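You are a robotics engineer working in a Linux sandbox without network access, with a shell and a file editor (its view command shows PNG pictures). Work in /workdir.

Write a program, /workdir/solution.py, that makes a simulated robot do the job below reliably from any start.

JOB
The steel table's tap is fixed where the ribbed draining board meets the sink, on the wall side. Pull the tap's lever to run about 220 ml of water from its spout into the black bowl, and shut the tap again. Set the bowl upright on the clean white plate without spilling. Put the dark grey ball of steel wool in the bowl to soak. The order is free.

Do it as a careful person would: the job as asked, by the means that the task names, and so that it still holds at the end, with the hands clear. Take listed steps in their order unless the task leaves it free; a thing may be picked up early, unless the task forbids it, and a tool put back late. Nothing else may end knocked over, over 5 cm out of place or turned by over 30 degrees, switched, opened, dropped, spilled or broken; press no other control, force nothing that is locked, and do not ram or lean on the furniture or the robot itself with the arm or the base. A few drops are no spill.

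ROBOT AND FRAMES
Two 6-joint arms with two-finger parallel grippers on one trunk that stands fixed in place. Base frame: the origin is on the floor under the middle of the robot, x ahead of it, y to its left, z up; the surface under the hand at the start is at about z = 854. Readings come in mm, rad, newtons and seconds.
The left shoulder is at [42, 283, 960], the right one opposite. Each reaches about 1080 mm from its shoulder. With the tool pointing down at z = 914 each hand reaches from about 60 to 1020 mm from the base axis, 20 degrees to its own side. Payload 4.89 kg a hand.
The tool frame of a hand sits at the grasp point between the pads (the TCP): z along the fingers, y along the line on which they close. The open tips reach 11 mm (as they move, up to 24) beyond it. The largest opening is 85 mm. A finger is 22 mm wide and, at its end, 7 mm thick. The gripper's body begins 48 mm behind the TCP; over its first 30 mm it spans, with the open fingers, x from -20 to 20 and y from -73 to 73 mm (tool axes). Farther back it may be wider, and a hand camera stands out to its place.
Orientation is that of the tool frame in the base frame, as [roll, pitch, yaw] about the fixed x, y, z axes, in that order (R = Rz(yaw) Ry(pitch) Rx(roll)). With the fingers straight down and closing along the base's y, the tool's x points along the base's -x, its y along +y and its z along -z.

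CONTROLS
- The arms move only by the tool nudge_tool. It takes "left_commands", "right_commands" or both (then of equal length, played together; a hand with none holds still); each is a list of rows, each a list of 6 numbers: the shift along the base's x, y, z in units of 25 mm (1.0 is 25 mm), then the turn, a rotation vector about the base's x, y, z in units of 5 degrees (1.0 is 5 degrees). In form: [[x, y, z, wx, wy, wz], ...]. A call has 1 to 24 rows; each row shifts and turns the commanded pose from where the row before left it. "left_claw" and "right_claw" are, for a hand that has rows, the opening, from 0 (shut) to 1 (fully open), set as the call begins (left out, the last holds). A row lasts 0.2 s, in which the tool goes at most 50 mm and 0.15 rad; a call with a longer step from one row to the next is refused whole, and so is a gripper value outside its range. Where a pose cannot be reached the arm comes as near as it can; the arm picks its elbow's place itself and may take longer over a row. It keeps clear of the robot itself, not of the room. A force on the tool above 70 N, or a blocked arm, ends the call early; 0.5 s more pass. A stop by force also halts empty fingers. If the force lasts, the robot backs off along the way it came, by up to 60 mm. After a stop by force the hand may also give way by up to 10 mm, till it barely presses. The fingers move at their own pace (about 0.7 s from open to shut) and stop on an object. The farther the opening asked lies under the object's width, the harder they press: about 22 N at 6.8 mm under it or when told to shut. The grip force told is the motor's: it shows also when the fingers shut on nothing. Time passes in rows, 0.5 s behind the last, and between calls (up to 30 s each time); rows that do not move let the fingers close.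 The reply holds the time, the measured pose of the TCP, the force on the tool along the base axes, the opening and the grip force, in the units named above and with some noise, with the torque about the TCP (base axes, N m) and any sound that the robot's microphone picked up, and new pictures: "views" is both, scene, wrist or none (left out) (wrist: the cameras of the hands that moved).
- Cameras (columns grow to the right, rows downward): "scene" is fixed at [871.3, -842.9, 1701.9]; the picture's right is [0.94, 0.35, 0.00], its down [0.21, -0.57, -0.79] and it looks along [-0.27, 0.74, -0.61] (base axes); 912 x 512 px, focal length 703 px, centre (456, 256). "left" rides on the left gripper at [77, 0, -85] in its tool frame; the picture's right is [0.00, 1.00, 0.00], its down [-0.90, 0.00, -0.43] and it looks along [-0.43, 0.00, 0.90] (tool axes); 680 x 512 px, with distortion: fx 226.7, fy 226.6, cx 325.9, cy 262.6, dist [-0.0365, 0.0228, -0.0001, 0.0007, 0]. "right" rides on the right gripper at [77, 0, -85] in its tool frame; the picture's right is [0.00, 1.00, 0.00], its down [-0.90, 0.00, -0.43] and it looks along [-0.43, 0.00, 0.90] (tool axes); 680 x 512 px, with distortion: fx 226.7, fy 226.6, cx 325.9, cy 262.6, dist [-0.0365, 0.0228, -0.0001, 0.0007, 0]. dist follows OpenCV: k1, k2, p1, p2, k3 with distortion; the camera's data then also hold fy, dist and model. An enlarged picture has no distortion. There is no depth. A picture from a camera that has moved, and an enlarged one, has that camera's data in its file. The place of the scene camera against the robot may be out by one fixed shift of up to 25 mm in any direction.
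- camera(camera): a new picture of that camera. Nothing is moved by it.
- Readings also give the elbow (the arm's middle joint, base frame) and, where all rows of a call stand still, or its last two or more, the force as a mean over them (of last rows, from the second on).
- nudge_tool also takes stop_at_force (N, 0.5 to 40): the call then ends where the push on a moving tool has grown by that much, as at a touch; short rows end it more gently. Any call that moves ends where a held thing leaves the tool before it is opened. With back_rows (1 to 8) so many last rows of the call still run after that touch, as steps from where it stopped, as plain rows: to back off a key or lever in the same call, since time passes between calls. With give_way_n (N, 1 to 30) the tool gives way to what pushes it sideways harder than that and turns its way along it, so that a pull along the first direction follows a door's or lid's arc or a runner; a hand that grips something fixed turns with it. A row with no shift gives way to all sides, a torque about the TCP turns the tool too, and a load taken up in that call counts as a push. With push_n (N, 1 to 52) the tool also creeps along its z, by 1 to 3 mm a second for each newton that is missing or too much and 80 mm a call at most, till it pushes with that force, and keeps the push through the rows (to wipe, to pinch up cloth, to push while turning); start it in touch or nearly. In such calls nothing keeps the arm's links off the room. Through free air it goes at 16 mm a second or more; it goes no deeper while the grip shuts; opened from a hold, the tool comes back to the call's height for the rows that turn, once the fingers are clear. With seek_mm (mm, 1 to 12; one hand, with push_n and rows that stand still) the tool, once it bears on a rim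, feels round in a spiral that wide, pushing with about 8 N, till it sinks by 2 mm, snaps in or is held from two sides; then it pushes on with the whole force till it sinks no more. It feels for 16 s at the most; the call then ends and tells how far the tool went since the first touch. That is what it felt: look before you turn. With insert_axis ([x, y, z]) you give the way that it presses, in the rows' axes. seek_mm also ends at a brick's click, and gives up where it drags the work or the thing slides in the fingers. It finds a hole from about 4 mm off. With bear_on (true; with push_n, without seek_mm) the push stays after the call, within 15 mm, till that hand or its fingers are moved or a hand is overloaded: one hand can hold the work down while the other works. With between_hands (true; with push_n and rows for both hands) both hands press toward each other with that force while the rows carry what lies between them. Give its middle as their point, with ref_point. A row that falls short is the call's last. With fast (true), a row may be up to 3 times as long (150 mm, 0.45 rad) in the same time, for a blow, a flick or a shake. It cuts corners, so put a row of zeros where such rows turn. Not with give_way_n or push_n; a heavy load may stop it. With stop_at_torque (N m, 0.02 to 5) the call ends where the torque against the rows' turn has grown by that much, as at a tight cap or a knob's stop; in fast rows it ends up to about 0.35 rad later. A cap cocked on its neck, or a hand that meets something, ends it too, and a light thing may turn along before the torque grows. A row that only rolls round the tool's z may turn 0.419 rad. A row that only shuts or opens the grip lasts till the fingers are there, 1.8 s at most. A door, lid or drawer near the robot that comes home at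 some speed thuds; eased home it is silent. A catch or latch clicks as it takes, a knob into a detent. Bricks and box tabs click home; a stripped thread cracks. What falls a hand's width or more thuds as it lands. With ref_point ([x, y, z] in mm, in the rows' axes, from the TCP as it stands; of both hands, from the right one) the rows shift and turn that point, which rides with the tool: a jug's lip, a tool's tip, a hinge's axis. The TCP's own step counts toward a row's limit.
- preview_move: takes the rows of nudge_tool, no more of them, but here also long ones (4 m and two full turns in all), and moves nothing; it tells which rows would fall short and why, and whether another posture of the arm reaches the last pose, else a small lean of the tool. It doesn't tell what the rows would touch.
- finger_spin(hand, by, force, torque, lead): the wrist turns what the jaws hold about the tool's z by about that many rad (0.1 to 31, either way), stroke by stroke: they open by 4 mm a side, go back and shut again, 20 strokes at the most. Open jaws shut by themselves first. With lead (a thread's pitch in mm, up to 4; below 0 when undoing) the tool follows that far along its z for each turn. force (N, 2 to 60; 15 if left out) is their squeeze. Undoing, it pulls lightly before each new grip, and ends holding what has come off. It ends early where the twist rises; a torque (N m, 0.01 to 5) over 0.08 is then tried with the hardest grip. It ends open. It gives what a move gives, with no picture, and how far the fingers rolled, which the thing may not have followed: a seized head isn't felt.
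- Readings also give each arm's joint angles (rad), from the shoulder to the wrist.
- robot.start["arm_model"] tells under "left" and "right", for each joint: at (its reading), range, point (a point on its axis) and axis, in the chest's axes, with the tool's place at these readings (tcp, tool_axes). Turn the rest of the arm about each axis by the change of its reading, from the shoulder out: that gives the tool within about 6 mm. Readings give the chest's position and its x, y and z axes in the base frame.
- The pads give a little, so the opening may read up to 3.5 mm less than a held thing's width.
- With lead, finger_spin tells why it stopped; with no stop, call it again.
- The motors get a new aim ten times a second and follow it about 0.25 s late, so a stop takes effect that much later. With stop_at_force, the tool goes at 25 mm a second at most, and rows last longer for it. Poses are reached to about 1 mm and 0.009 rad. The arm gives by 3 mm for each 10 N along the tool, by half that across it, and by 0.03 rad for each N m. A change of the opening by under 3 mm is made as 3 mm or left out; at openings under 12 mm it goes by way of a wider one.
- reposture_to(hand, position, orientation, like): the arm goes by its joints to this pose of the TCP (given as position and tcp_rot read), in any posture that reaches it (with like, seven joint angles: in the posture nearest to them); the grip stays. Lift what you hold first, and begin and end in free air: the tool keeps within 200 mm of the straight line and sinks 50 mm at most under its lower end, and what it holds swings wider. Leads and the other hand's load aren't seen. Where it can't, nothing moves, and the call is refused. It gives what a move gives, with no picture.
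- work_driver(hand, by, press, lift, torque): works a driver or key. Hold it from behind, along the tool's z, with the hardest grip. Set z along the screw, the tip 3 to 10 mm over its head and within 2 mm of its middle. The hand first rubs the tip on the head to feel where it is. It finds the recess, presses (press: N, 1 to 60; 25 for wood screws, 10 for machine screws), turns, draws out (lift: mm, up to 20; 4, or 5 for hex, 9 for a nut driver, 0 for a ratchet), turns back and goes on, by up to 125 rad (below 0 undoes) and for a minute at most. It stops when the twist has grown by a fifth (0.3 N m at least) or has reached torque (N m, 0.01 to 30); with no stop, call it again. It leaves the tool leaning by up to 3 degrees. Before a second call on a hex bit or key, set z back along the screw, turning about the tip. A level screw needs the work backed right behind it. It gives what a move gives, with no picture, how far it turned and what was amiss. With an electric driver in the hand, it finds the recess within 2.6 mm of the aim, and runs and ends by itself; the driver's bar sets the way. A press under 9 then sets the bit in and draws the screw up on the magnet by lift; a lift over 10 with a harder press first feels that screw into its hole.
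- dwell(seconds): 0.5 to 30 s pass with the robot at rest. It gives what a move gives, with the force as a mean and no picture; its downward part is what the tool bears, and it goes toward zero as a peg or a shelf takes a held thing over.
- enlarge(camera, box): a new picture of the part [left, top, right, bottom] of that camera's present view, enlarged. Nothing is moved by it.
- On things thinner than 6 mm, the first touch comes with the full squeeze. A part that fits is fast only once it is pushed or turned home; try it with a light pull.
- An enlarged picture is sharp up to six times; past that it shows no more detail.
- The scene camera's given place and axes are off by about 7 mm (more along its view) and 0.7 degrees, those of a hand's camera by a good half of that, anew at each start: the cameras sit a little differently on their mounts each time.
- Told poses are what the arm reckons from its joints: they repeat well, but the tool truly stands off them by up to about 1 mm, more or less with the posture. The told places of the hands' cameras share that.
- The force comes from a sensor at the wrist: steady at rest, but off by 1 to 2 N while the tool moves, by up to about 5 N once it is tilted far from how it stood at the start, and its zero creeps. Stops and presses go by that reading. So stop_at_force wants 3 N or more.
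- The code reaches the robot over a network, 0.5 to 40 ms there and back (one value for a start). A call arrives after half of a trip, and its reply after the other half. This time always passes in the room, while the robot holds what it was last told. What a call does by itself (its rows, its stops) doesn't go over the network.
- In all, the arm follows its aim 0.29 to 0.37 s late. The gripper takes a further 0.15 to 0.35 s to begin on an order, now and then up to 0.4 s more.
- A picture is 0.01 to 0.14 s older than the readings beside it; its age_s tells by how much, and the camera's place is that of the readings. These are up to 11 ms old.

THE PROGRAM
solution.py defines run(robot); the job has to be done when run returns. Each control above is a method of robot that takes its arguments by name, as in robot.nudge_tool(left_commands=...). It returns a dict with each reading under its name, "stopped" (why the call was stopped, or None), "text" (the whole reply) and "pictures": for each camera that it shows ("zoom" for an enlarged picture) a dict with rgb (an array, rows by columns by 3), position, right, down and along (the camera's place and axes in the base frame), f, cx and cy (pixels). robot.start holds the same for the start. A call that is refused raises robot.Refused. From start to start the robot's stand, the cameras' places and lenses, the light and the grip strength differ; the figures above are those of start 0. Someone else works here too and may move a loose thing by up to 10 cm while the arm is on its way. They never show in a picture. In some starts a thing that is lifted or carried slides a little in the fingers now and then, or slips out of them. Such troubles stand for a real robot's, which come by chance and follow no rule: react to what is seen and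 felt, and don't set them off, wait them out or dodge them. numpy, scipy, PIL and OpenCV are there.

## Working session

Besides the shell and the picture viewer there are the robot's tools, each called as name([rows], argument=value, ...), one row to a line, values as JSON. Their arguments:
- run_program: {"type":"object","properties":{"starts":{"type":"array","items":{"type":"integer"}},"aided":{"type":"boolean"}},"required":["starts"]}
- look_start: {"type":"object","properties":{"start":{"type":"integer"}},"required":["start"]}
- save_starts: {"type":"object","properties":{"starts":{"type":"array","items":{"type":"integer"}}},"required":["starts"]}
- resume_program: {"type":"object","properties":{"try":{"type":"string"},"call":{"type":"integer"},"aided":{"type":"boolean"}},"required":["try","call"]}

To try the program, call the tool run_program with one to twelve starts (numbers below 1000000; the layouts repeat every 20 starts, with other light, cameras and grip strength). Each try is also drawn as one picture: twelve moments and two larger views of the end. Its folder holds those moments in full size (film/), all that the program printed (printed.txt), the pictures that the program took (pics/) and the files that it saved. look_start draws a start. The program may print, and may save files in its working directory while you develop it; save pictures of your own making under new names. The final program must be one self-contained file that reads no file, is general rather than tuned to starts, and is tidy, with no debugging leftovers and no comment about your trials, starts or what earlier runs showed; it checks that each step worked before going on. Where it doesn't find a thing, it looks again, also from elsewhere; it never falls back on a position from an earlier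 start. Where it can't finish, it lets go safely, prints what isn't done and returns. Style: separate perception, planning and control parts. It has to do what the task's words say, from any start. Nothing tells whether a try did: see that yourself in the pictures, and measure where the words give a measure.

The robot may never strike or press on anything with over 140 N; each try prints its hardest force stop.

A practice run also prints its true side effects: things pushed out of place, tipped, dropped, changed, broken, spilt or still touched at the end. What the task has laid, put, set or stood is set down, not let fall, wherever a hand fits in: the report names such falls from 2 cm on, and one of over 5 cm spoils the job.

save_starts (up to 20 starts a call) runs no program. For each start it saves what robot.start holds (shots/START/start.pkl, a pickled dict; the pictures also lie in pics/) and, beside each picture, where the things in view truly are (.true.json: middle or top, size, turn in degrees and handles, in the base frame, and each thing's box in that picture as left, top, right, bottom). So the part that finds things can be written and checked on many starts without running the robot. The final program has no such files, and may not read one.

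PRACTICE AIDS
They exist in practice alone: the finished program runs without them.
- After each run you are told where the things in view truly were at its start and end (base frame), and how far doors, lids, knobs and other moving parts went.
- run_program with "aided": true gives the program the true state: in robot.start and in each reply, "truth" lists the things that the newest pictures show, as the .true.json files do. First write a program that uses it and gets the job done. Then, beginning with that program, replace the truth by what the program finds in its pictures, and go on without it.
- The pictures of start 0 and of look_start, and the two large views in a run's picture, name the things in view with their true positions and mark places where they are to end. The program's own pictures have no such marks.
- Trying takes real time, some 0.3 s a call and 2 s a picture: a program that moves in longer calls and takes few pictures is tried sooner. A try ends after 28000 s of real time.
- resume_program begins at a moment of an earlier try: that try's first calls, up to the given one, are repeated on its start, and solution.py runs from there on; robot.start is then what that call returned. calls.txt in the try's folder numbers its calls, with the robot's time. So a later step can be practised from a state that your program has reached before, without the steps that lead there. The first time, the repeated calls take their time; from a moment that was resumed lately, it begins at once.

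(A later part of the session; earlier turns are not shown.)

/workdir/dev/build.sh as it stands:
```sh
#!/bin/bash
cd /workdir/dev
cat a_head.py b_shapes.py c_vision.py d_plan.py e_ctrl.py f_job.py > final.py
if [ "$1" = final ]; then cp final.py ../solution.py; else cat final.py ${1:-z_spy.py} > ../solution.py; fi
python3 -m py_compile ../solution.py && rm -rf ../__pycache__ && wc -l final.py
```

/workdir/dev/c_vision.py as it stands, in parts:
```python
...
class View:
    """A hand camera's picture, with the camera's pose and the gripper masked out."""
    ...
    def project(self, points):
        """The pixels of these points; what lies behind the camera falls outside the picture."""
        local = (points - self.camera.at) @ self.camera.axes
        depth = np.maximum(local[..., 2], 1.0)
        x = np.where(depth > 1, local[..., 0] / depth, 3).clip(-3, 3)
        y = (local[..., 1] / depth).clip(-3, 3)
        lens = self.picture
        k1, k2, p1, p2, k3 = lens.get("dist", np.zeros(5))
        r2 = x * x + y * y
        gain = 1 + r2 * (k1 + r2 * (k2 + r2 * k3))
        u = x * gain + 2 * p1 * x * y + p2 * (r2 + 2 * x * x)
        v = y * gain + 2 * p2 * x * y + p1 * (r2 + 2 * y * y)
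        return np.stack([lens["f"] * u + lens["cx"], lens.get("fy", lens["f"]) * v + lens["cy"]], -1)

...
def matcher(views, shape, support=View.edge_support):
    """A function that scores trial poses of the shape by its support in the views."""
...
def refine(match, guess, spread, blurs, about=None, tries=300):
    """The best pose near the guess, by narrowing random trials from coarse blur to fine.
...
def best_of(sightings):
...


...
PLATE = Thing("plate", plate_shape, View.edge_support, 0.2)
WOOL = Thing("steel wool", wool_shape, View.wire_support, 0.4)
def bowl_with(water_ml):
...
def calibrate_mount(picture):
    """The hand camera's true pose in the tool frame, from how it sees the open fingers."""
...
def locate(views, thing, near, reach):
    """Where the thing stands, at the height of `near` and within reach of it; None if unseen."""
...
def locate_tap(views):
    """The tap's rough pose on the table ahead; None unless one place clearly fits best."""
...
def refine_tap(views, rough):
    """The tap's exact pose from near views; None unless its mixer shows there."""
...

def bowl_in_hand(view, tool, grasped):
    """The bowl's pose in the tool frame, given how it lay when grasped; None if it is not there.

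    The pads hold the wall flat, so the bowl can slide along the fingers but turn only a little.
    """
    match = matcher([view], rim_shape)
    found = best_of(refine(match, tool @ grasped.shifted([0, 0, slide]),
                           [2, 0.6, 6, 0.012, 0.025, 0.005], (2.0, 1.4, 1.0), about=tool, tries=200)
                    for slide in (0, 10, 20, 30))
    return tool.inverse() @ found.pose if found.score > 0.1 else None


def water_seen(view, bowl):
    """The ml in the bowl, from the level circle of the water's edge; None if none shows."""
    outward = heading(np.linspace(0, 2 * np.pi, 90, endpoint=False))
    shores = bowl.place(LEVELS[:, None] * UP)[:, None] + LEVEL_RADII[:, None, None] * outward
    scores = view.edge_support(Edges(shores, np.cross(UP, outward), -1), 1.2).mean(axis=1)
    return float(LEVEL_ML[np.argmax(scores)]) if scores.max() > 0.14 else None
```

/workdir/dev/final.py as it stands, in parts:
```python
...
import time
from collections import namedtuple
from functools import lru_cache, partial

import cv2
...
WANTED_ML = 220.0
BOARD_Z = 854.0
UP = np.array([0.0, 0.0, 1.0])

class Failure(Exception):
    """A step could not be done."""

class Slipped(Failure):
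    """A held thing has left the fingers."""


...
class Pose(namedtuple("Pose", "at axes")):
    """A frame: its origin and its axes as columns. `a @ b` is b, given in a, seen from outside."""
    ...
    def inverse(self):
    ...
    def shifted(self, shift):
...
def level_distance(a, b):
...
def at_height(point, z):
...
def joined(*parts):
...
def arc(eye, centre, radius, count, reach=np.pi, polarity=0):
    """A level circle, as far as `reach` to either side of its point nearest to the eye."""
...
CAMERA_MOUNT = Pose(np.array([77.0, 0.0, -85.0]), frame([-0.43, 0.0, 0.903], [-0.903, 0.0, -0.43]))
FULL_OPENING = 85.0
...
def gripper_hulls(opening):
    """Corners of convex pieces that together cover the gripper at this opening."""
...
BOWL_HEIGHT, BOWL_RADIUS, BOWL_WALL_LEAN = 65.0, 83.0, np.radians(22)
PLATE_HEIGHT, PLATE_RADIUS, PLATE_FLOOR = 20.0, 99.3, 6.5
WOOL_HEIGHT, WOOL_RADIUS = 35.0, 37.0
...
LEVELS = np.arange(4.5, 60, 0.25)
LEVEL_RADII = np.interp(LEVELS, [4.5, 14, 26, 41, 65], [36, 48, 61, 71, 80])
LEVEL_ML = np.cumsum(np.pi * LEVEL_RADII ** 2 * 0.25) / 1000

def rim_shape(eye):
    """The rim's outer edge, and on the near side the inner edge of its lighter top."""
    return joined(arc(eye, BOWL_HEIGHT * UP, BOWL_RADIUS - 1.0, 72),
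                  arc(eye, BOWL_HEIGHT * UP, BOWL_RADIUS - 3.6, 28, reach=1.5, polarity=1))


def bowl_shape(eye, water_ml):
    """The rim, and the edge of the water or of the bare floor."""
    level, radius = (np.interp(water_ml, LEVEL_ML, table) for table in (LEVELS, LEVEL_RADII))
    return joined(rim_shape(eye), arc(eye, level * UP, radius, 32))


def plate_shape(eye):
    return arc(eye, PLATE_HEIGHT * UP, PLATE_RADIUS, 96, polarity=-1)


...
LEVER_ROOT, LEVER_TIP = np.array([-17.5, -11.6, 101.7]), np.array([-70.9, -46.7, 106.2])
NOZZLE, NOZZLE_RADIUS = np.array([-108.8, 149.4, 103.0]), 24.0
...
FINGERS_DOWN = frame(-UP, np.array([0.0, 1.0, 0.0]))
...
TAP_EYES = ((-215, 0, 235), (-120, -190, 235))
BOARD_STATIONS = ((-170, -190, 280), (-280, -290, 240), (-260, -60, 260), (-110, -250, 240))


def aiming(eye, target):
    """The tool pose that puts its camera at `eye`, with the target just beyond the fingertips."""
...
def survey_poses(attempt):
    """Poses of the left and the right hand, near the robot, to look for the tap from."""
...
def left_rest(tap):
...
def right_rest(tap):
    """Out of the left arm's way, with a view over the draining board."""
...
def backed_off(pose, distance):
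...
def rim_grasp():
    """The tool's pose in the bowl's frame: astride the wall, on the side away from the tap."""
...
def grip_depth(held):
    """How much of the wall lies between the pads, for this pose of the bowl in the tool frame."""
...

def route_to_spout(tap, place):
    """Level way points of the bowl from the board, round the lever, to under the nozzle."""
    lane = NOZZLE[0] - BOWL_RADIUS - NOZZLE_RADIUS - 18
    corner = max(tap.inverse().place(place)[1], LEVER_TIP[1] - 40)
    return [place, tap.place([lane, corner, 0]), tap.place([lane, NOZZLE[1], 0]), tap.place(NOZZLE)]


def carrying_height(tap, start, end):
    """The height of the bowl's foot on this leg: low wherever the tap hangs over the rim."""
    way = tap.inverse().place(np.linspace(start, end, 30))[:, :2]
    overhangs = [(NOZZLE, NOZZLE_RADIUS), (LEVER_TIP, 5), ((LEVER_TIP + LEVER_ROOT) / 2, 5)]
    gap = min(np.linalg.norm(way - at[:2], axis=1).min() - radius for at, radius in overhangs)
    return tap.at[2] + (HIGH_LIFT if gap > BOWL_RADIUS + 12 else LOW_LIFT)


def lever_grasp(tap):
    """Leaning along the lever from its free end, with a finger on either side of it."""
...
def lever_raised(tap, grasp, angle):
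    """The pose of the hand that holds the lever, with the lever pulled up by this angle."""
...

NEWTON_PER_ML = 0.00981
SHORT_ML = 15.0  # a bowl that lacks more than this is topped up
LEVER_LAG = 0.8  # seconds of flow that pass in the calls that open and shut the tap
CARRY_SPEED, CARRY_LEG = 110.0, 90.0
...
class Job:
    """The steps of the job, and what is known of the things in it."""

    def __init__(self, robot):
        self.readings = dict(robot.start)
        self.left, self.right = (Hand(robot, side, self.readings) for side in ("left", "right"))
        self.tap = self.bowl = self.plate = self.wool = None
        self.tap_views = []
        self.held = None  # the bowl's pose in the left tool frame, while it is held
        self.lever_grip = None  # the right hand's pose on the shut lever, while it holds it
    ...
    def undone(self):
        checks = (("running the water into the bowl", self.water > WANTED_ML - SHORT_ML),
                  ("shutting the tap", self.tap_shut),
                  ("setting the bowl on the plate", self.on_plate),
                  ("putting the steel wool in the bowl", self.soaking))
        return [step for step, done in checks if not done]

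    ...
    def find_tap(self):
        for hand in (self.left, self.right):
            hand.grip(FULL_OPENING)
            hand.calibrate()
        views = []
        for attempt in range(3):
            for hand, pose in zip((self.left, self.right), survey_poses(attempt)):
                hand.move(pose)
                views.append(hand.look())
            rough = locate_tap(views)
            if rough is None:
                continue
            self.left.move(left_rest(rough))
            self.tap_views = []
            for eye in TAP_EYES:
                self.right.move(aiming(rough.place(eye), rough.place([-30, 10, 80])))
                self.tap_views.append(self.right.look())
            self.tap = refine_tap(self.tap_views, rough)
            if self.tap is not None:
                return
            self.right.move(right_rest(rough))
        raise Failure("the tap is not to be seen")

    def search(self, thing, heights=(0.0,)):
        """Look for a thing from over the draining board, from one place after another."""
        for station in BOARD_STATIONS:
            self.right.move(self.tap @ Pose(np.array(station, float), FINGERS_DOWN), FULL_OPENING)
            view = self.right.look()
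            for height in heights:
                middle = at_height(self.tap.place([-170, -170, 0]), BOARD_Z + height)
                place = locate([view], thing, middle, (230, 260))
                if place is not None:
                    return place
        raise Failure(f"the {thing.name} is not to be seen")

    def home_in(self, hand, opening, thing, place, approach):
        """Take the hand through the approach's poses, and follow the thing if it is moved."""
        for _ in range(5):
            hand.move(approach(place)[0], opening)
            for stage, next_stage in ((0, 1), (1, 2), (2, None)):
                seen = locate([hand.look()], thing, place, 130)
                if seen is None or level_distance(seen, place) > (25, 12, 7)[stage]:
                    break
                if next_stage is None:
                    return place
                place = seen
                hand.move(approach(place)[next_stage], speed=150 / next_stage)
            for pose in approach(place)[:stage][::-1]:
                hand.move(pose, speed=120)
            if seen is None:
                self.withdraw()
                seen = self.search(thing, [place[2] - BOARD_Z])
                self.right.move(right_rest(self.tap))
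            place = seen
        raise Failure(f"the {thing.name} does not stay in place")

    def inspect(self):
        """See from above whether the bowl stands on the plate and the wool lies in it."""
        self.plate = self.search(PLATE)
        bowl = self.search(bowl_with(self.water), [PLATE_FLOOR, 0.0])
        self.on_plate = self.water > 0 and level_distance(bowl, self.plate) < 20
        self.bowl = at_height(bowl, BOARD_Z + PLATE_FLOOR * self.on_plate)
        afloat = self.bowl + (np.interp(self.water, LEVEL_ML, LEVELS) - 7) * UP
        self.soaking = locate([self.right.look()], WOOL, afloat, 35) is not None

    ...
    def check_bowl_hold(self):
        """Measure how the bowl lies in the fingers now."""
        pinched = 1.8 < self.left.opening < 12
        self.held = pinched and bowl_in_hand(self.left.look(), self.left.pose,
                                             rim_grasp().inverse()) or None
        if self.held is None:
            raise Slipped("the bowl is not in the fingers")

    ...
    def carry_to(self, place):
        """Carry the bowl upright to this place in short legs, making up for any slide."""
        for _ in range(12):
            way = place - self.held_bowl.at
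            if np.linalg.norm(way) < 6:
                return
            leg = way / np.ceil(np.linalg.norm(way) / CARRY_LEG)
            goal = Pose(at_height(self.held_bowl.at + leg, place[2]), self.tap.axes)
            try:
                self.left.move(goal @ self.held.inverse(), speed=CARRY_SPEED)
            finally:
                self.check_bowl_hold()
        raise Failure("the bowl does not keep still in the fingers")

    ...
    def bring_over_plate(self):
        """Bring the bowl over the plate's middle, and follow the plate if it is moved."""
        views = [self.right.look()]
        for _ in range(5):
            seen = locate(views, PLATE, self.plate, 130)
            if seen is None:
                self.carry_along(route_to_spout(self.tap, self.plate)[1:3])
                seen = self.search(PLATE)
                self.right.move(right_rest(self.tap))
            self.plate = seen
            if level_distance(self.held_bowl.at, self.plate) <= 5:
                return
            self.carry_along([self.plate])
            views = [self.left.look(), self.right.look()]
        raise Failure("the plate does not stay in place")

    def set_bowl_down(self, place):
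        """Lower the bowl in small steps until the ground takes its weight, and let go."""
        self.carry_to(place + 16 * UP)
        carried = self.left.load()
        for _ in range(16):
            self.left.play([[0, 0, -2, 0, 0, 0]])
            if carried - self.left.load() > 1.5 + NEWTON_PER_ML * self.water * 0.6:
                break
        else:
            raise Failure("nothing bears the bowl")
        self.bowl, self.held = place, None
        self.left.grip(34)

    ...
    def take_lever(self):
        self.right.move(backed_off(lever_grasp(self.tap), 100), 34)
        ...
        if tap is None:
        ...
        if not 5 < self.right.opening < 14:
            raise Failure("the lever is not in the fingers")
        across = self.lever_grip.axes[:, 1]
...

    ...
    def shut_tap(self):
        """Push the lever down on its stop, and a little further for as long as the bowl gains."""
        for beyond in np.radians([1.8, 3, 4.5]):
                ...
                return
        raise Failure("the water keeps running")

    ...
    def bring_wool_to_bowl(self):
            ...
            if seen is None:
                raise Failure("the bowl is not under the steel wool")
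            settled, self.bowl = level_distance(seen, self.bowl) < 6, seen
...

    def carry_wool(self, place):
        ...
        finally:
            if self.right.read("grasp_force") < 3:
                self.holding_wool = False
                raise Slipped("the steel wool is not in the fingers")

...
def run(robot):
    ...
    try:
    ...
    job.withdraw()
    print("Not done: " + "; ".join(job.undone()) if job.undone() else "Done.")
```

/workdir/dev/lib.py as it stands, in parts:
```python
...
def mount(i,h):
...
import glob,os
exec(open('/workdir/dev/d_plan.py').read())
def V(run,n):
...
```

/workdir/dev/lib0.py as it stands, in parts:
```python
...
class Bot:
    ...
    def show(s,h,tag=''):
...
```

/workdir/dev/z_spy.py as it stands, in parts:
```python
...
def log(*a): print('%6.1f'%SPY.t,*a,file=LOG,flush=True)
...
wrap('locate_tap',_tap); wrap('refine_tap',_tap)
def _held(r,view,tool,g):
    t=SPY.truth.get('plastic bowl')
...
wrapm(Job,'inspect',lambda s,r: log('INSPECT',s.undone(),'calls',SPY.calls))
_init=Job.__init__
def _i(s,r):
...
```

```bash
cd /workdir/dev && python3 - <<'E'
s=open('c_vision.py').read()
a=s.index('def bowl_in_hand'); b=s.index('def water_seen')
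s=s[:a]+'''def bowl_in_hand(view, tool, grasped, water_ml):
    """The bowl's pose in the tool frame, given how it lay when grasped; None if it does not show.

    The pads hold the wall flat, so the bowl can slide along the fingers but turn only a little.
    """
    match = matcher([view], partial(bowl_shape, water_ml=water_ml))
    found = best_of(refine(match, tool @ grasped.shifted([0, 0, slide]),
                           [2, 0.4, 6, 0.004, 0.015, 0.003], (2.2, 1.6, 1.2), about=tool, tries=160)
                    for slide in (0, 10, 20, 30))
    return tool.inverse() @ found.pose if found.score > 0.11 else None


'''+s[b:]
s=s.rstrip('\n')+'''


def flow_weighed(times, loads):
    """The ml that run into the bowl each second, from how its weight grows."""
    return float(theilslopes(loads, times)[0]) / NEWTON_PER_ML
'''
open('c_vision.py','w').write(s)

s=open('b_shapes.py').read()
a=s.index('def rim_shape'); b=s.index('def plate_shape')
s=s[:a]+'''def bowl_shape(eye, water_ml):
    """The rim, the near inner edge of its lighter top, and the edge of the water or the floor."""
    level, radius = (np.interp(water_ml, LEVEL_ML, table) for table in (LEVELS, LEVEL_RADII))
    return joined(arc(eye, BOWL_HEIGHT * UP, BOWL_RADIUS - 1.0, 72),
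                  arc(eye, BOWL_HEIGHT * UP, BOWL_RADIUS - 3.6, 28, reach=1.5, polarity=1),
                  arc(eye, level * UP, radius, 32))


'''+s[b:]
open('b_shapes.py','w').write(s)

s=open('a_head.py').read()
s=s.replace('''from collections import namedtuple
''','''from collections import namedtuple
from contextlib import contextmanager
''').replace('''BOARD_Z = 854.0
''','''NEWTON_PER_ML = 0.00981
BOARD_Z = 854.0
''').replace('''class Slipped(Failure):
    """A held thing has left the fingers."""
''','''@contextmanager
def tolerated():
    """Report a step's failure and go on."""
    try:
        yield
    except Failure as mishap:
        print(f"Mishap: {mishap}.")
''')
open('a_head.py','w').write(s)

s=open('d_plan.py').read()
a=s.index('def route_to_spout'); b=s.index('def carrying_height')
s=s[:a]+'''def bowl_route(tap, start, end):
    """Level way points for the bowl; to or from the sink it keeps to a lane in front of the tap."""
    lane, corner = NOZZLE[0] - BOWL_RADIUS - NOZZLE_RADIUS - 18, LEVER_TIP[1] - 40
    sides = tap.inverse().place([start, end])[:, 1]
    return [tap.place([lane, max(y, corner), 0]) for y in sides if sides.max() > corner + 30] + [end]


'''+s[b:]
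open('d_plan.py','w').write(s)
E
cat > e_ctrl.py <<'E'


# ----------------------------------------------------------------------------------------------
# Control: one hand
# ----------------------------------------------------------------------------------------------

ROW_SECONDS, ROW_TURN, MOST_ROWS = 0.2, 0.14, 24


class Hand:
    """An arm with its gripper, force sensor and camera. Both hands share one set of readings."""

    def __init__(self, robot, side, readings):
        self.robot, self.side, self.readings = robot, side, readings
        self.mount = CAMERA_MOUNT

    def read(self, name):
        return self.readings[f"{self.side}_{name}"]

    @property
    def pose(self):
        return Pose(np.array(self.read("position"), float),
                    Rotation.from_euler("xyz", self.read("tcp_rot")).as_matrix())

    @property
    def opening(self):
        return self.read("opening")

    def play(self, rows, opening=None, **options):
        """Play these rows of shifts and rotation vectors, given in mm and rad."""
        rows = np.array(rows, float) / ([25] * 3 + [np.radians(5)] * 3)
        options[f"{self.side}_commands"] = rows.tolist()
        if opening is not None:
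            options[f"{self.side}_claw"] = min(opening / FULL_OPENING, 1.0)
        try:
            reply = self.robot.nudge_tool(**options)
        except self.robot.Refused as refusal:
            raise Failure(f"a move of the {self.side} hand was refused: {refusal}") from refusal
        self.readings.update(reply)
        if reply["stopped"]:
            raise Failure(f"the {self.side} hand {reply['stopped']}")

    def step_to(self, goal):
        """The shift and the rotation vector that lead from the tool's pose to the goal."""
        spin = Rotation.from_matrix(goal.axes @ self.pose.axes.T).as_rotvec()
        return np.concatenate([goal.at - self.pose.at, spin])

    def move(self, goal, opening=None, speed=230.0, **options):
        """Go straight to the goal, easing in and out, at no more than `speed` mm a second."""
        step = self.step_to(goal)
        count = 1.5 * max(np.linalg.norm(step[:3]) / (speed * ROW_SECONDS),
                          np.linalg.norm(step[3:]) / ROW_TURN)
        legs = int(count / (MOST_ROWS - 1)) + 1
        share = np.linspace(0, 1, int(count / legs) + 2)
        rows = np.diff(share * share * (3 - 2 * share), append=1)[:, None] * step / legs
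        for _ in range(legs):
            self.play(rows, opening, **options)
        miss = self.step_to(goal)
        if np.linalg.norm(miss[:3]) > 8 or np.linalg.norm(miss[3:]) > 0.08:
            raise Failure(f"the {self.side} hand cannot reach its goal")

    def creep(self, goal):
        """Go slowly to a goal among things, and fail at a touch on the way."""
        self.move(goal, speed=60, stop_at_force=10)

    def back_off(self, distance):
        self.move(backed_off(self.pose, distance), speed=120)

    def grip(self, opening, rise=0.0):
        """Drive the fingers to this opening, raising the hand meanwhile by `rise`."""
        self.play(np.outer([0, 0.3, 0.4, 0.3, 0, 0], [0, 0, rise, 0, 0, 0]), opening)

    def force(self):
        """The mean force on the tool while the robot rests for a moment."""
        self.readings.update(self.robot.dwell(seconds=0.5))
        return np.array(self.read("mean force"))

    def load(self):
        return -self.force()[2]

    def picture(self):
        return self.robot.camera(camera=self.side)["pictures"][self.side]

    def look(self):
        tool = self.pose
        return View(self.picture(), tool @ self.mount,
                    [tool.place(hull) for hull in gripper_hulls(self.opening)])

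    def calibrate(self):
        """Measure how the camera sits on its mount."""
        self.grip(FULL_OPENING)
        self.mount = calibrate_mount(self.picture()) or CAMERA_MOUNT
E
cat > f_job.py <<'E'


# ----------------------------------------------------------------------------------------------
# Control: the job
# ----------------------------------------------------------------------------------------------

SHORT_ML = 15.0  # a bowl that lacks more than this is topped up
LEAST_FLOW = 6.0  # ml a second; with less, the lever is pulled further
LEVER_LAG = 1.1  # seconds of flow that pass in the calls that open and shut the tap
LEAST_GRIP_DEPTH = 17.0  # with less of its wall between the pads, the bowl is gripped anew
CARRY_SPEED, CARRY_LEG = 110.0, 90.0
AROUND_RIM, AROUND_LEVER, ON_WOOL, OFF_WOOL = 42.0, 34.0, 46.0, 76.0  # openings of the fingers


class Job:
    """The steps of the job, and what is known of the things in it."""

    def __init__(self, robot):
        self.readings = dict(robot.start)
        self.left, self.right = (Hand(robot, side, self.readings) for side in ("left", "right"))
        self.tap, self.tap_views = None, []
        self.bowl = self.plate = None  # where they last stood
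        self.held = None  # while the bowl is held: its pose in the left tool frame
        self.lever_grip = None  # while the lever is held: the right hand's pose with the tap shut
        self.wool_grip = None  # while the wool is held: the right hand's pose where it took it
        self.lever_angle, self.flow = np.radians(7), None
        self.water, self.tap_shut, self.on_plate, self.soaking = 0.0, True, False, False

    @property
    def filled(self):
        return self.water > WANTED_ML - SHORT_ML

    def undone(self):
        checks = (("running the water into the bowl", self.filled),
                  ("shutting the tap", self.tap_shut),
                  ("setting the bowl on the plate", self.on_plate),
                  ("putting the steel wool in the bowl", self.soaking))
        return [step for step, done in checks if not done]

    def do(self):
        """Work in rounds, each from a fresh look with empty hands, until all is seen to be done."""
        self.find_tap()
        self.inspect()
        for _ in range(10):
            with tolerated():
                if not (self.filled and self.on_plate):
                    self.bring_water_to_plate()
                elif not self.soaking:
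                    self.bring_wool_to_bowl()
            self.free_hands()
            if self.held is not None:
                raise Failure("the bowl cannot be set down")
            self.inspect()
            if not self.undone():
                return

    def free_hands(self):
        """Shut the tap, set down whatever is held, and take the empty hands out of the way."""
        for step in (self.leave_tap, self.put_wool_back, self.put_bowl_back, self.withdraw):
            with tolerated():
                step()

    def withdraw(self):
        for hand, rest in ((self.right, right_rest), (self.left, left_rest)):
            if self.tap is None or hand is self.left and self.held is not None:
                continue
            if hand.pose.at[2] < BOARD_Z + 150:
                hand.grip(max(AROUND_LEVER, hand.opening))
                hand.back_off(90)
            hand.move(rest(self.tap), FULL_OPENING)

    # Looking ------------------------------------------------------------------------------

    def find_tap(self):
        """Find the tap from afar, from more places if need be, and then measure it from near."""
        self.left.calibrate()
        self.right.calibrate()
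        views = []
        for attempt in range(3):
            for hand, pose in zip((self.left, self.right), survey_poses(attempt)):
                hand.move(pose)
                views.append(hand.look())
            rough = locate_tap(views)
            if rough is None:
                continue
            self.left.move(left_rest(rough))
            self.tap_views = []
            for eye in TAP_EYES:
                self.right.move(aiming(rough.place(eye), rough.place([-30, 10, 80])))
                self.tap_views.append(self.right.look())
            self.tap = refine_tap(self.tap_views, rough)
            if self.tap is not None:
                return
            self.right.move(right_rest(rough))
        raise Failure("the tap is not to be seen")

    def search(self, thing):
        """Look for a thing from over the draining board, from one place after another."""
        middle = at_height(self.tap.place(BOARD_MIDDLE), BOARD_Z)
        for station in BOARD_STATIONS:
            self.right.move(self.tap @ Pose(np.array(station, float), FINGERS_DOWN), FULL_OPENING)
            place = locate([self.right.look()], thing, middle, BOARD_REACH)
            if place is not None:
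                return place
        raise Failure(f"the {thing.name} is not to be seen")

    def inspect(self):
        """See from above whether the bowl stands on the plate and the wool lies in it."""
        self.on_plate = self.soaking = False
        self.plate, self.bowl = self.search(PLATE), self.search(bowl_with(self.water))
        self.on_plate = level_distance(self.bowl, self.plate) < 20
        if self.on_plate:
            self.bowl = self.bowl + PLATE_FLOOR * UP
            self.right.move(Pose(self.bowl + 170 * UP, self.tap.axes @ FINGERS_DOWN))
            afloat = self.bowl + (np.interp(self.water, LEVEL_ML, LEVELS) - 7) * UP
            self.soaking = locate([self.right.look()], WOOL, afloat, 35) is not None

    def home_in(self, hand, opening, thing, place, approach):
        """Take the hand down the approach's three poses, and begin anew if the thing is moved."""
        for _ in range(5):
            far, near, grasp = range(3)
            hand.move(approach(place)[far], opening)
            for stage, leeway in ((far, 25), (near, 12), (grasp, 7)):
                seen = locate([hand.look()], thing, place, 130)
                if seen is None:
                    raise Failure(f"the {thing.name} is no longer where it was")
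                if level_distance(seen, place) > leeway:
                    break
                if stage == grasp:
                    return place
                place = seen
                if stage == far:
                    hand.move(approach(place)[near], speed=150)
                else:
                    hand.creep(approach(place)[grasp])
            for pose in approach(place)[:stage][::-1]:
                hand.move(pose, speed=120)
            place = seen
        raise Failure(f"the {thing.name} does not stay in place")

    # The bowl -----------------------------------------------------------------------------

    def bring_water_to_plate(self):
        self.right.move(right_rest(self.tap))
        self.take_bowl()
        if not self.filled:
            self.carry_along(bowl_route(self.tap, self.bowl, self.tap.place(NOZZLE)))
            self.fill_bowl()
            self.carry_along(bowl_route(self.tap, self.held_bowl.at, self.plate)[:-1])
            if grip_depth(self.held) < LEAST_GRIP_DEPTH:
                raise Failure("the bowl has slid too far in the fingers")
        self.bring_over_plate()
        self.set_bowl_down(self.plate + PLATE_FLOOR * UP)

    def take_bowl(self):
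        self.bowl = self.home_in(self.left, AROUND_RIM, bowl_with(self.water), self.bowl,
                                 partial(bowl_approach, self.tap))
        self.left.grip(0)
        self.check_bowl_hold()
        self.on_plate = False
        if self.water:
            self.water = water_reckoned(self.water, water_seen(self.left.look(), self.held_bowl))

    def check_bowl_hold(self):
        """Feel that the wall is between the pads, and see how the bowl lies in them now."""
        if 1.6 < self.left.opening < 12:
            seen = bowl_in_hand(self.left.look(), self.left.pose, rim_grasp().inverse(), self.water)
            self.held = seen or self.held
        else:
            self.held = None
        if self.held is None:
            raise Failure("the bowl is not in the fingers")

    @property
    def held_bowl(self):
        return self.left.pose @ self.held

    def carry_to(self, place):
        """Carry the bowl upright to this place in short legs, making up for any slide."""
        for _ in range(12):
            way = place - self.held_bowl.at
            if np.linalg.norm(way) < 5:
                return
            leg = way / np.ceil(np.linalg.norm(way) / CARRY_LEG)
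            goal = Pose(at_height(self.held_bowl.at + leg, place[2]), self.tap.axes)
            try:
                self.left.move(goal @ self.held.inverse(), speed=CARRY_SPEED)
            finally:
                self.check_bowl_hold()
        raise Failure("the bowl does not keep still in the fingers")

    def carry_along(self, route):
        for place in route:
            start = self.held_bowl.at
            if level_distance(start, place) > 5:
                height = carrying_height(self.tap, start, place)
                self.carry_to(at_height(start, height))
                self.carry_to(at_height(place, height))

    def bring_over_plate(self):
        """Bring the bowl over the plate's middle, and follow the plate if it is moved."""
        views = [self.right.look()]
        for _ in range(5):
            seen = locate(views, PLATE, self.plate, 130)
            if seen is None:
                raise Failure("the plate is no longer where it was")
            self.plate = seen
            if level_distance(self.held_bowl.at, self.plate) <= 5:
                return
            self.carry_along([self.plate])
            views = [self.left.look(), self.right.look()]
        raise Failure("the plate does not stay in place")

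    def set_bowl_down(self, place):
        """Lower the bowl in small steps until the ground takes its weight, and let go."""
        self.carry_to(place + 14 * UP)
        carried = self.left.load()
        for _ in range(16):
            self.left.play([[0, 0, -2, 0, 0, 0]])
            if carried - self.left.load() > 1.5 + 0.6 * NEWTON_PER_ML * self.water:
                self.bowl, self.held = place, None
                self.left.grip(AROUND_RIM - 8)
                return
        raise Failure("nothing bears the bowl")

    def put_bowl_back(self):
        if self.held is not None:
            self.check_bowl_hold()
            self.carry_along(bowl_route(self.tap, self.held_bowl.at, self.bowl))
            self.set_bowl_down(self.bowl)

    # The tap ------------------------------------------------------------------------------

    def fill_bowl(self):
        self.take_lever()
        for _ in range(5):
            if not self.filled:
                self.run_water()
        self.leave_tap()
        self.tap_shut = not self.bowl_gains()
        if not (self.filled and self.tap_shut):
            raise Failure("the tap does not follow its lever")

    def take_lever(self):
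        self.right.move(backed_off(lever_grasp(self.tap), 100), AROUND_LEVER)
        self.tap = refine_tap(self.tap_views + 2 * [self.right.look()], self.tap) or self.tap
        self.right.move(backed_off(lever_grasp(self.tap), 45))
        self.right.creep(lever_grasp(self.tap))
        free = self.right.force()
        self.right.grip(0)
        if not 5 < self.right.opening < 14:
            raise Failure("the lever is not in the fingers")
        across = self.right.pose.axes[:, 1]
        for _ in range(3):  # give way sideways, so that the lever is not swivelled or strained
            push = np.dot(self.right.force() - free, across)
            if abs(push) < 4:
                break
            self.right.play([np.concatenate([0.15 * push * across, np.zeros(3)])])
        self.lever_grip = self.right.pose

    def turn_lever(self, angle):
        step = self.right.step_to(lever_raised(self.tap, self.lever_grip, angle))
        rows = max(2, int(np.linalg.norm(step[3:]) / ROW_TURN) + 1)
        self.right.play([step / rows] * rows)

    def run_water(self):
        """Open the tap until the missing water has run, shut it, and check the level."""
        self.tap_shut = False
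        self.turn_lever(self.lever_angle)
        self.water += self.wait_for_water(WANTED_ML - self.water)
        self.shut_tap()
        self.check_bowl_hold()
        self.water = water_reckoned(self.water, water_seen(self.left.look(), self.held_bowl))
        if self.flow < LEAST_FLOW:
            self.lever_angle, self.flow = self.lever_angle + np.radians(3), None

    def wait_for_water(self, missing):
        """Wait until so many ml have run or the flow proves too weak; the result is what has run.

        The scale's zero jumps whenever an arm moves, so this goes by how fast the weight grows.
        The level that the hand's camera sees guards against overfilling.
        """
        opened, ran_for = self.readings["time"] - LEVER_LAG, LEVER_LAG
        times, loads, level = [], [], self.water
        while self.flow is None or self.flow * (ran_for + 1.2) < missing:
            level = water_seen(self.left.look(), self.held_bowl) or level
            loads.append(self.left.load())
            ran_for = self.readings["time"] - opened
            times.append(ran_for)
            if len(times) >= 4:
                self.flow = max(flow_weighed(times, loads), (level - self.water - 20) / ran_for, 0)
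                if self.flow < LEAST_FLOW:
                    return self.flow * ran_for
        time.sleep(max(0.0, missing / self.flow - ran_for))
        return max(missing, self.flow * ran_for)

    def bowl_gains(self):
        return np.median(np.diff([self.left.load() for _ in range(5)])) > 0.04

    def shut_tap(self):
        """Push the lever down on its stop, and a little further for as long as the bowl gains."""
        for beyond in np.radians([1.8, 3, 4.5]):
            self.turn_lever(-beyond)
            self.tap_shut = not self.bowl_gains()
            if self.tap_shut:
                return
        raise Failure("the water keeps running")

    def leave_tap(self):
        """Shut the tap if it runs, and take the hand off its lever."""
        try:
            if not self.tap_shut:
                if self.lever_grip is None:
                    self.take_lever()
                self.shut_tap()
        finally:
            if self.tap and level_distance(self.right.pose.at, lever_grasp(self.tap).at) < 70:
                self.lever_grip = None
                self.right.grip(AROUND_LEVER)
                self.right.back_off(100)
                self.right.move(right_rest(self.tap))

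    # The steel wool -----------------------------------------------------------------------

    def bring_wool_to_bowl(self):
        place = self.home_in(self.right, FULL_OPENING, WOOL, self.search(WOOL),
                             partial(wool_approach, self.bowl))
        self.right.grip(ON_WOOL, rise=8)
        self.wool_grip = self.right.pose
        hang = self.wool_grip.at[2] - place[2]
        clear = self.bowl[2] + BOWL_HEIGHT + 22 + hang
        self.carry_wool(at_height(self.wool_grip.at, clear))
        for _ in range(5):
            self.carry_wool(at_height(self.bowl, clear))
            seen = locate([self.right.look()], bowl_with(self.water), self.bowl, 130)
            if seen is None:
                break
            settled, self.bowl = level_distance(seen, self.bowl) < 6, seen
            if settled:
                self.set_wool_down(self.bowl + (18 + hang) * UP)
                return
        raise Failure("the bowl is not under the steel wool")

    def carry_wool(self, place):
        try:
            self.right.move(Pose(place, self.wool_grip.axes), speed=CARRY_SPEED)
        finally:
            if self.right.read("grasp_force") < 3:
                self.wool_grip = None
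                raise Failure("the steel wool is not in the fingers")

    def set_wool_down(self, place):
        self.carry_wool(place)
        self.wool_grip = None
        self.right.grip(OFF_WOOL)
        self.right.back_off(100)

    def put_wool_back(self):
        if self.wool_grip is not None:
            clear = self.bowl[2] + BOWL_HEIGHT + 22 + WOOL_HEIGHT
            self.carry_wool(at_height(self.right.pose.at, clear))
            self.carry_wool(at_height(self.wool_grip.at, clear))
            self.set_wool_down(self.wool_grip.at)


def run(robot):
    job = Job(robot)
    with tolerated():
        job.do()
    job.free_hands()
    print("Not done: " + "; ".join(job.undone()) + "." if job.undone() else "Done.")
E
python3 - <<'E'
s=open('/workdir/dev/c_vision.py').read()
s=s.rstrip('\n')+'''


def water_reckoned(weighed, seen):
    """The weighed amount is the finer; the level seen overrules it where the two clearly differ."""
    return seen if seen is not None and abs(seen - weighed) > 40 else weighed
'''
open('/workdir/dev/c_vision.py','w').write(s)
s=open('/workdir/dev/d_plan.py').read()
s=s.replace('''(-110, -250, 240))
''','''(-110, -250, 240))
BOARD_MIDDLE, BOARD_REACH = (-170, -170, 0), (230, 260)
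''')
open('/workdir/dev/d_plan.py','w').write(s)
s=open('/workdir/dev/z_spy.py').read()
s=s.replace("def _held(r,view,tool,g):","def _held(r,view,tool,g,w):")
s=s.replace("_init=Job.__init__","""_print=print
def print(*a,**k):
    if 'file' not in k: log('PRINT',*a)
    _print(*a,**k)
_init=Job.__init__""")
open('/workdir/dev/z_spy.py','w').write(s)
E
./build.sh; awk 'length>100' final.py; python3 -m pyflakes final.py 2>&1 | head
```

```text
1025 final.py
    """The wires that run outward over the flattened ball (+1), and the smooth ground around (-1)."""
        return np.stack([lens["f"] * u + lens["cx"], lens.get("fy", lens["f"]) * v + lens["cy"]], -1)
    return [tap.place([lane, max(y, corner), 0]) for y in sides if sides.max() > corner + 30] + [end]
python3.13: No module named pyflakes
```

```bash
cd /workdir/dev && python3 - <<'E'
def sub(f,*pairs):
    s=open(f).read()
    for a,b in pairs:
        assert s.count(a)==1,(f,a,s.count(a)); s=s.replace(a,b)
    open(f,'w').write(s)
sub('f_job.py',
('''            if hand.pose.at[2] < BOARD_Z + 150:
                hand.grip(max(AROUND_LEVER, hand.opening))
                hand.back_off(90)
''','''            if hand.opening < AROUND_LEVER / 2:
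                hand.grip(AROUND_LEVER)
            if hand.pose.at[2] < BOARD_Z + 150:
                hand.back_off(100)
'''),
('''        self.right.grip(OFF_WOOL)
        self.right.back_off(100)
''','''        self.right.grip(OFF_WOOL)
'''),
('level_distance(self.right.pose.at, lever_grasp(self.tap).at) < 70','np.linalg.norm(self.right.pose.at - lever_grasp(self.tap).at) < 70'),
('''        for _ in range(5):
            far, near, grasp = range(3)
''','''        far, near, grasp = range(3)
        for _ in range(5):
'''))
sub('e_ctrl.py',('''f"the {self.side} hand {reply['stopped']}"''','''f"a move was {reply['stopped']}"'''))
sub('b_shapes.py',('The wires that run outward over the flattened ball (+1), and the smooth ground around (-1).','The wires that run outward over the flattened ball (+1), and smooth ground around (-1).'))
sub('c_vision.py',('''        return np.stack([lens["f"] * u + lens["cx"], lens.get("fy", lens["f"]) * v + lens["cy"]], -1)''',
'''        return np.stack([u, v], -1) * [lens["f"], lens["fy"]] + [lens["cx"], lens["cy"]]'''),('lens.get("dist", np.zeros(5))','lens["dist"]'))
sub('d_plan.py',('''    sides = tap.inverse().place([start, end])[:, 1]
    return [tap.place([lane, max(y, corner), 0]) for y in sides if sides.max() > corner + 30] + [end]''',
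'''    start_y, end_y = tap.inverse().place([start, end])[:, 1]
    if max(start_y, end_y) < corner + 30:
        return [end]
    return [tap.place([lane, max(y, corner), 0]) for y in (start_y, end_y)] + [end]'''))
E
cat > sub.py <<'E'
def sub(f,*pairs):
    f='/workdir/dev/'+f; s=open(f).read()
    for a,b in pairs:
        assert s.count(a)==1,(f,a,s.count(a)); s=s.replace(a,b)
    open(f,'w').write(s)
E
cat > ev.sh <<'E'
#!/bin/bash
for r in "$@"; do echo == $r; grep -E "EVENT|STOPPED|WATER|PRINT|held None|locate (bowl|plate) None" $r/log.txt | sed -E 's/; the commanded.*//; s/rel \[[^]]*\] -> \[[^]]*\] //; s/ +/ /g' | cut -c1-150; done
E
chmod +x ev.sh; ./build.sh; python3 -c "
import pickle
for i in range(20):
    p=pickle.load(open(f'/workdir/shots/{i}/start.pkl','rb'))['pictures']; assert all('dist' in p[h] and 'fy' in p[h] for h in ('left','right'))
print('ok')"
```

```text
1027 final.py
ok
```

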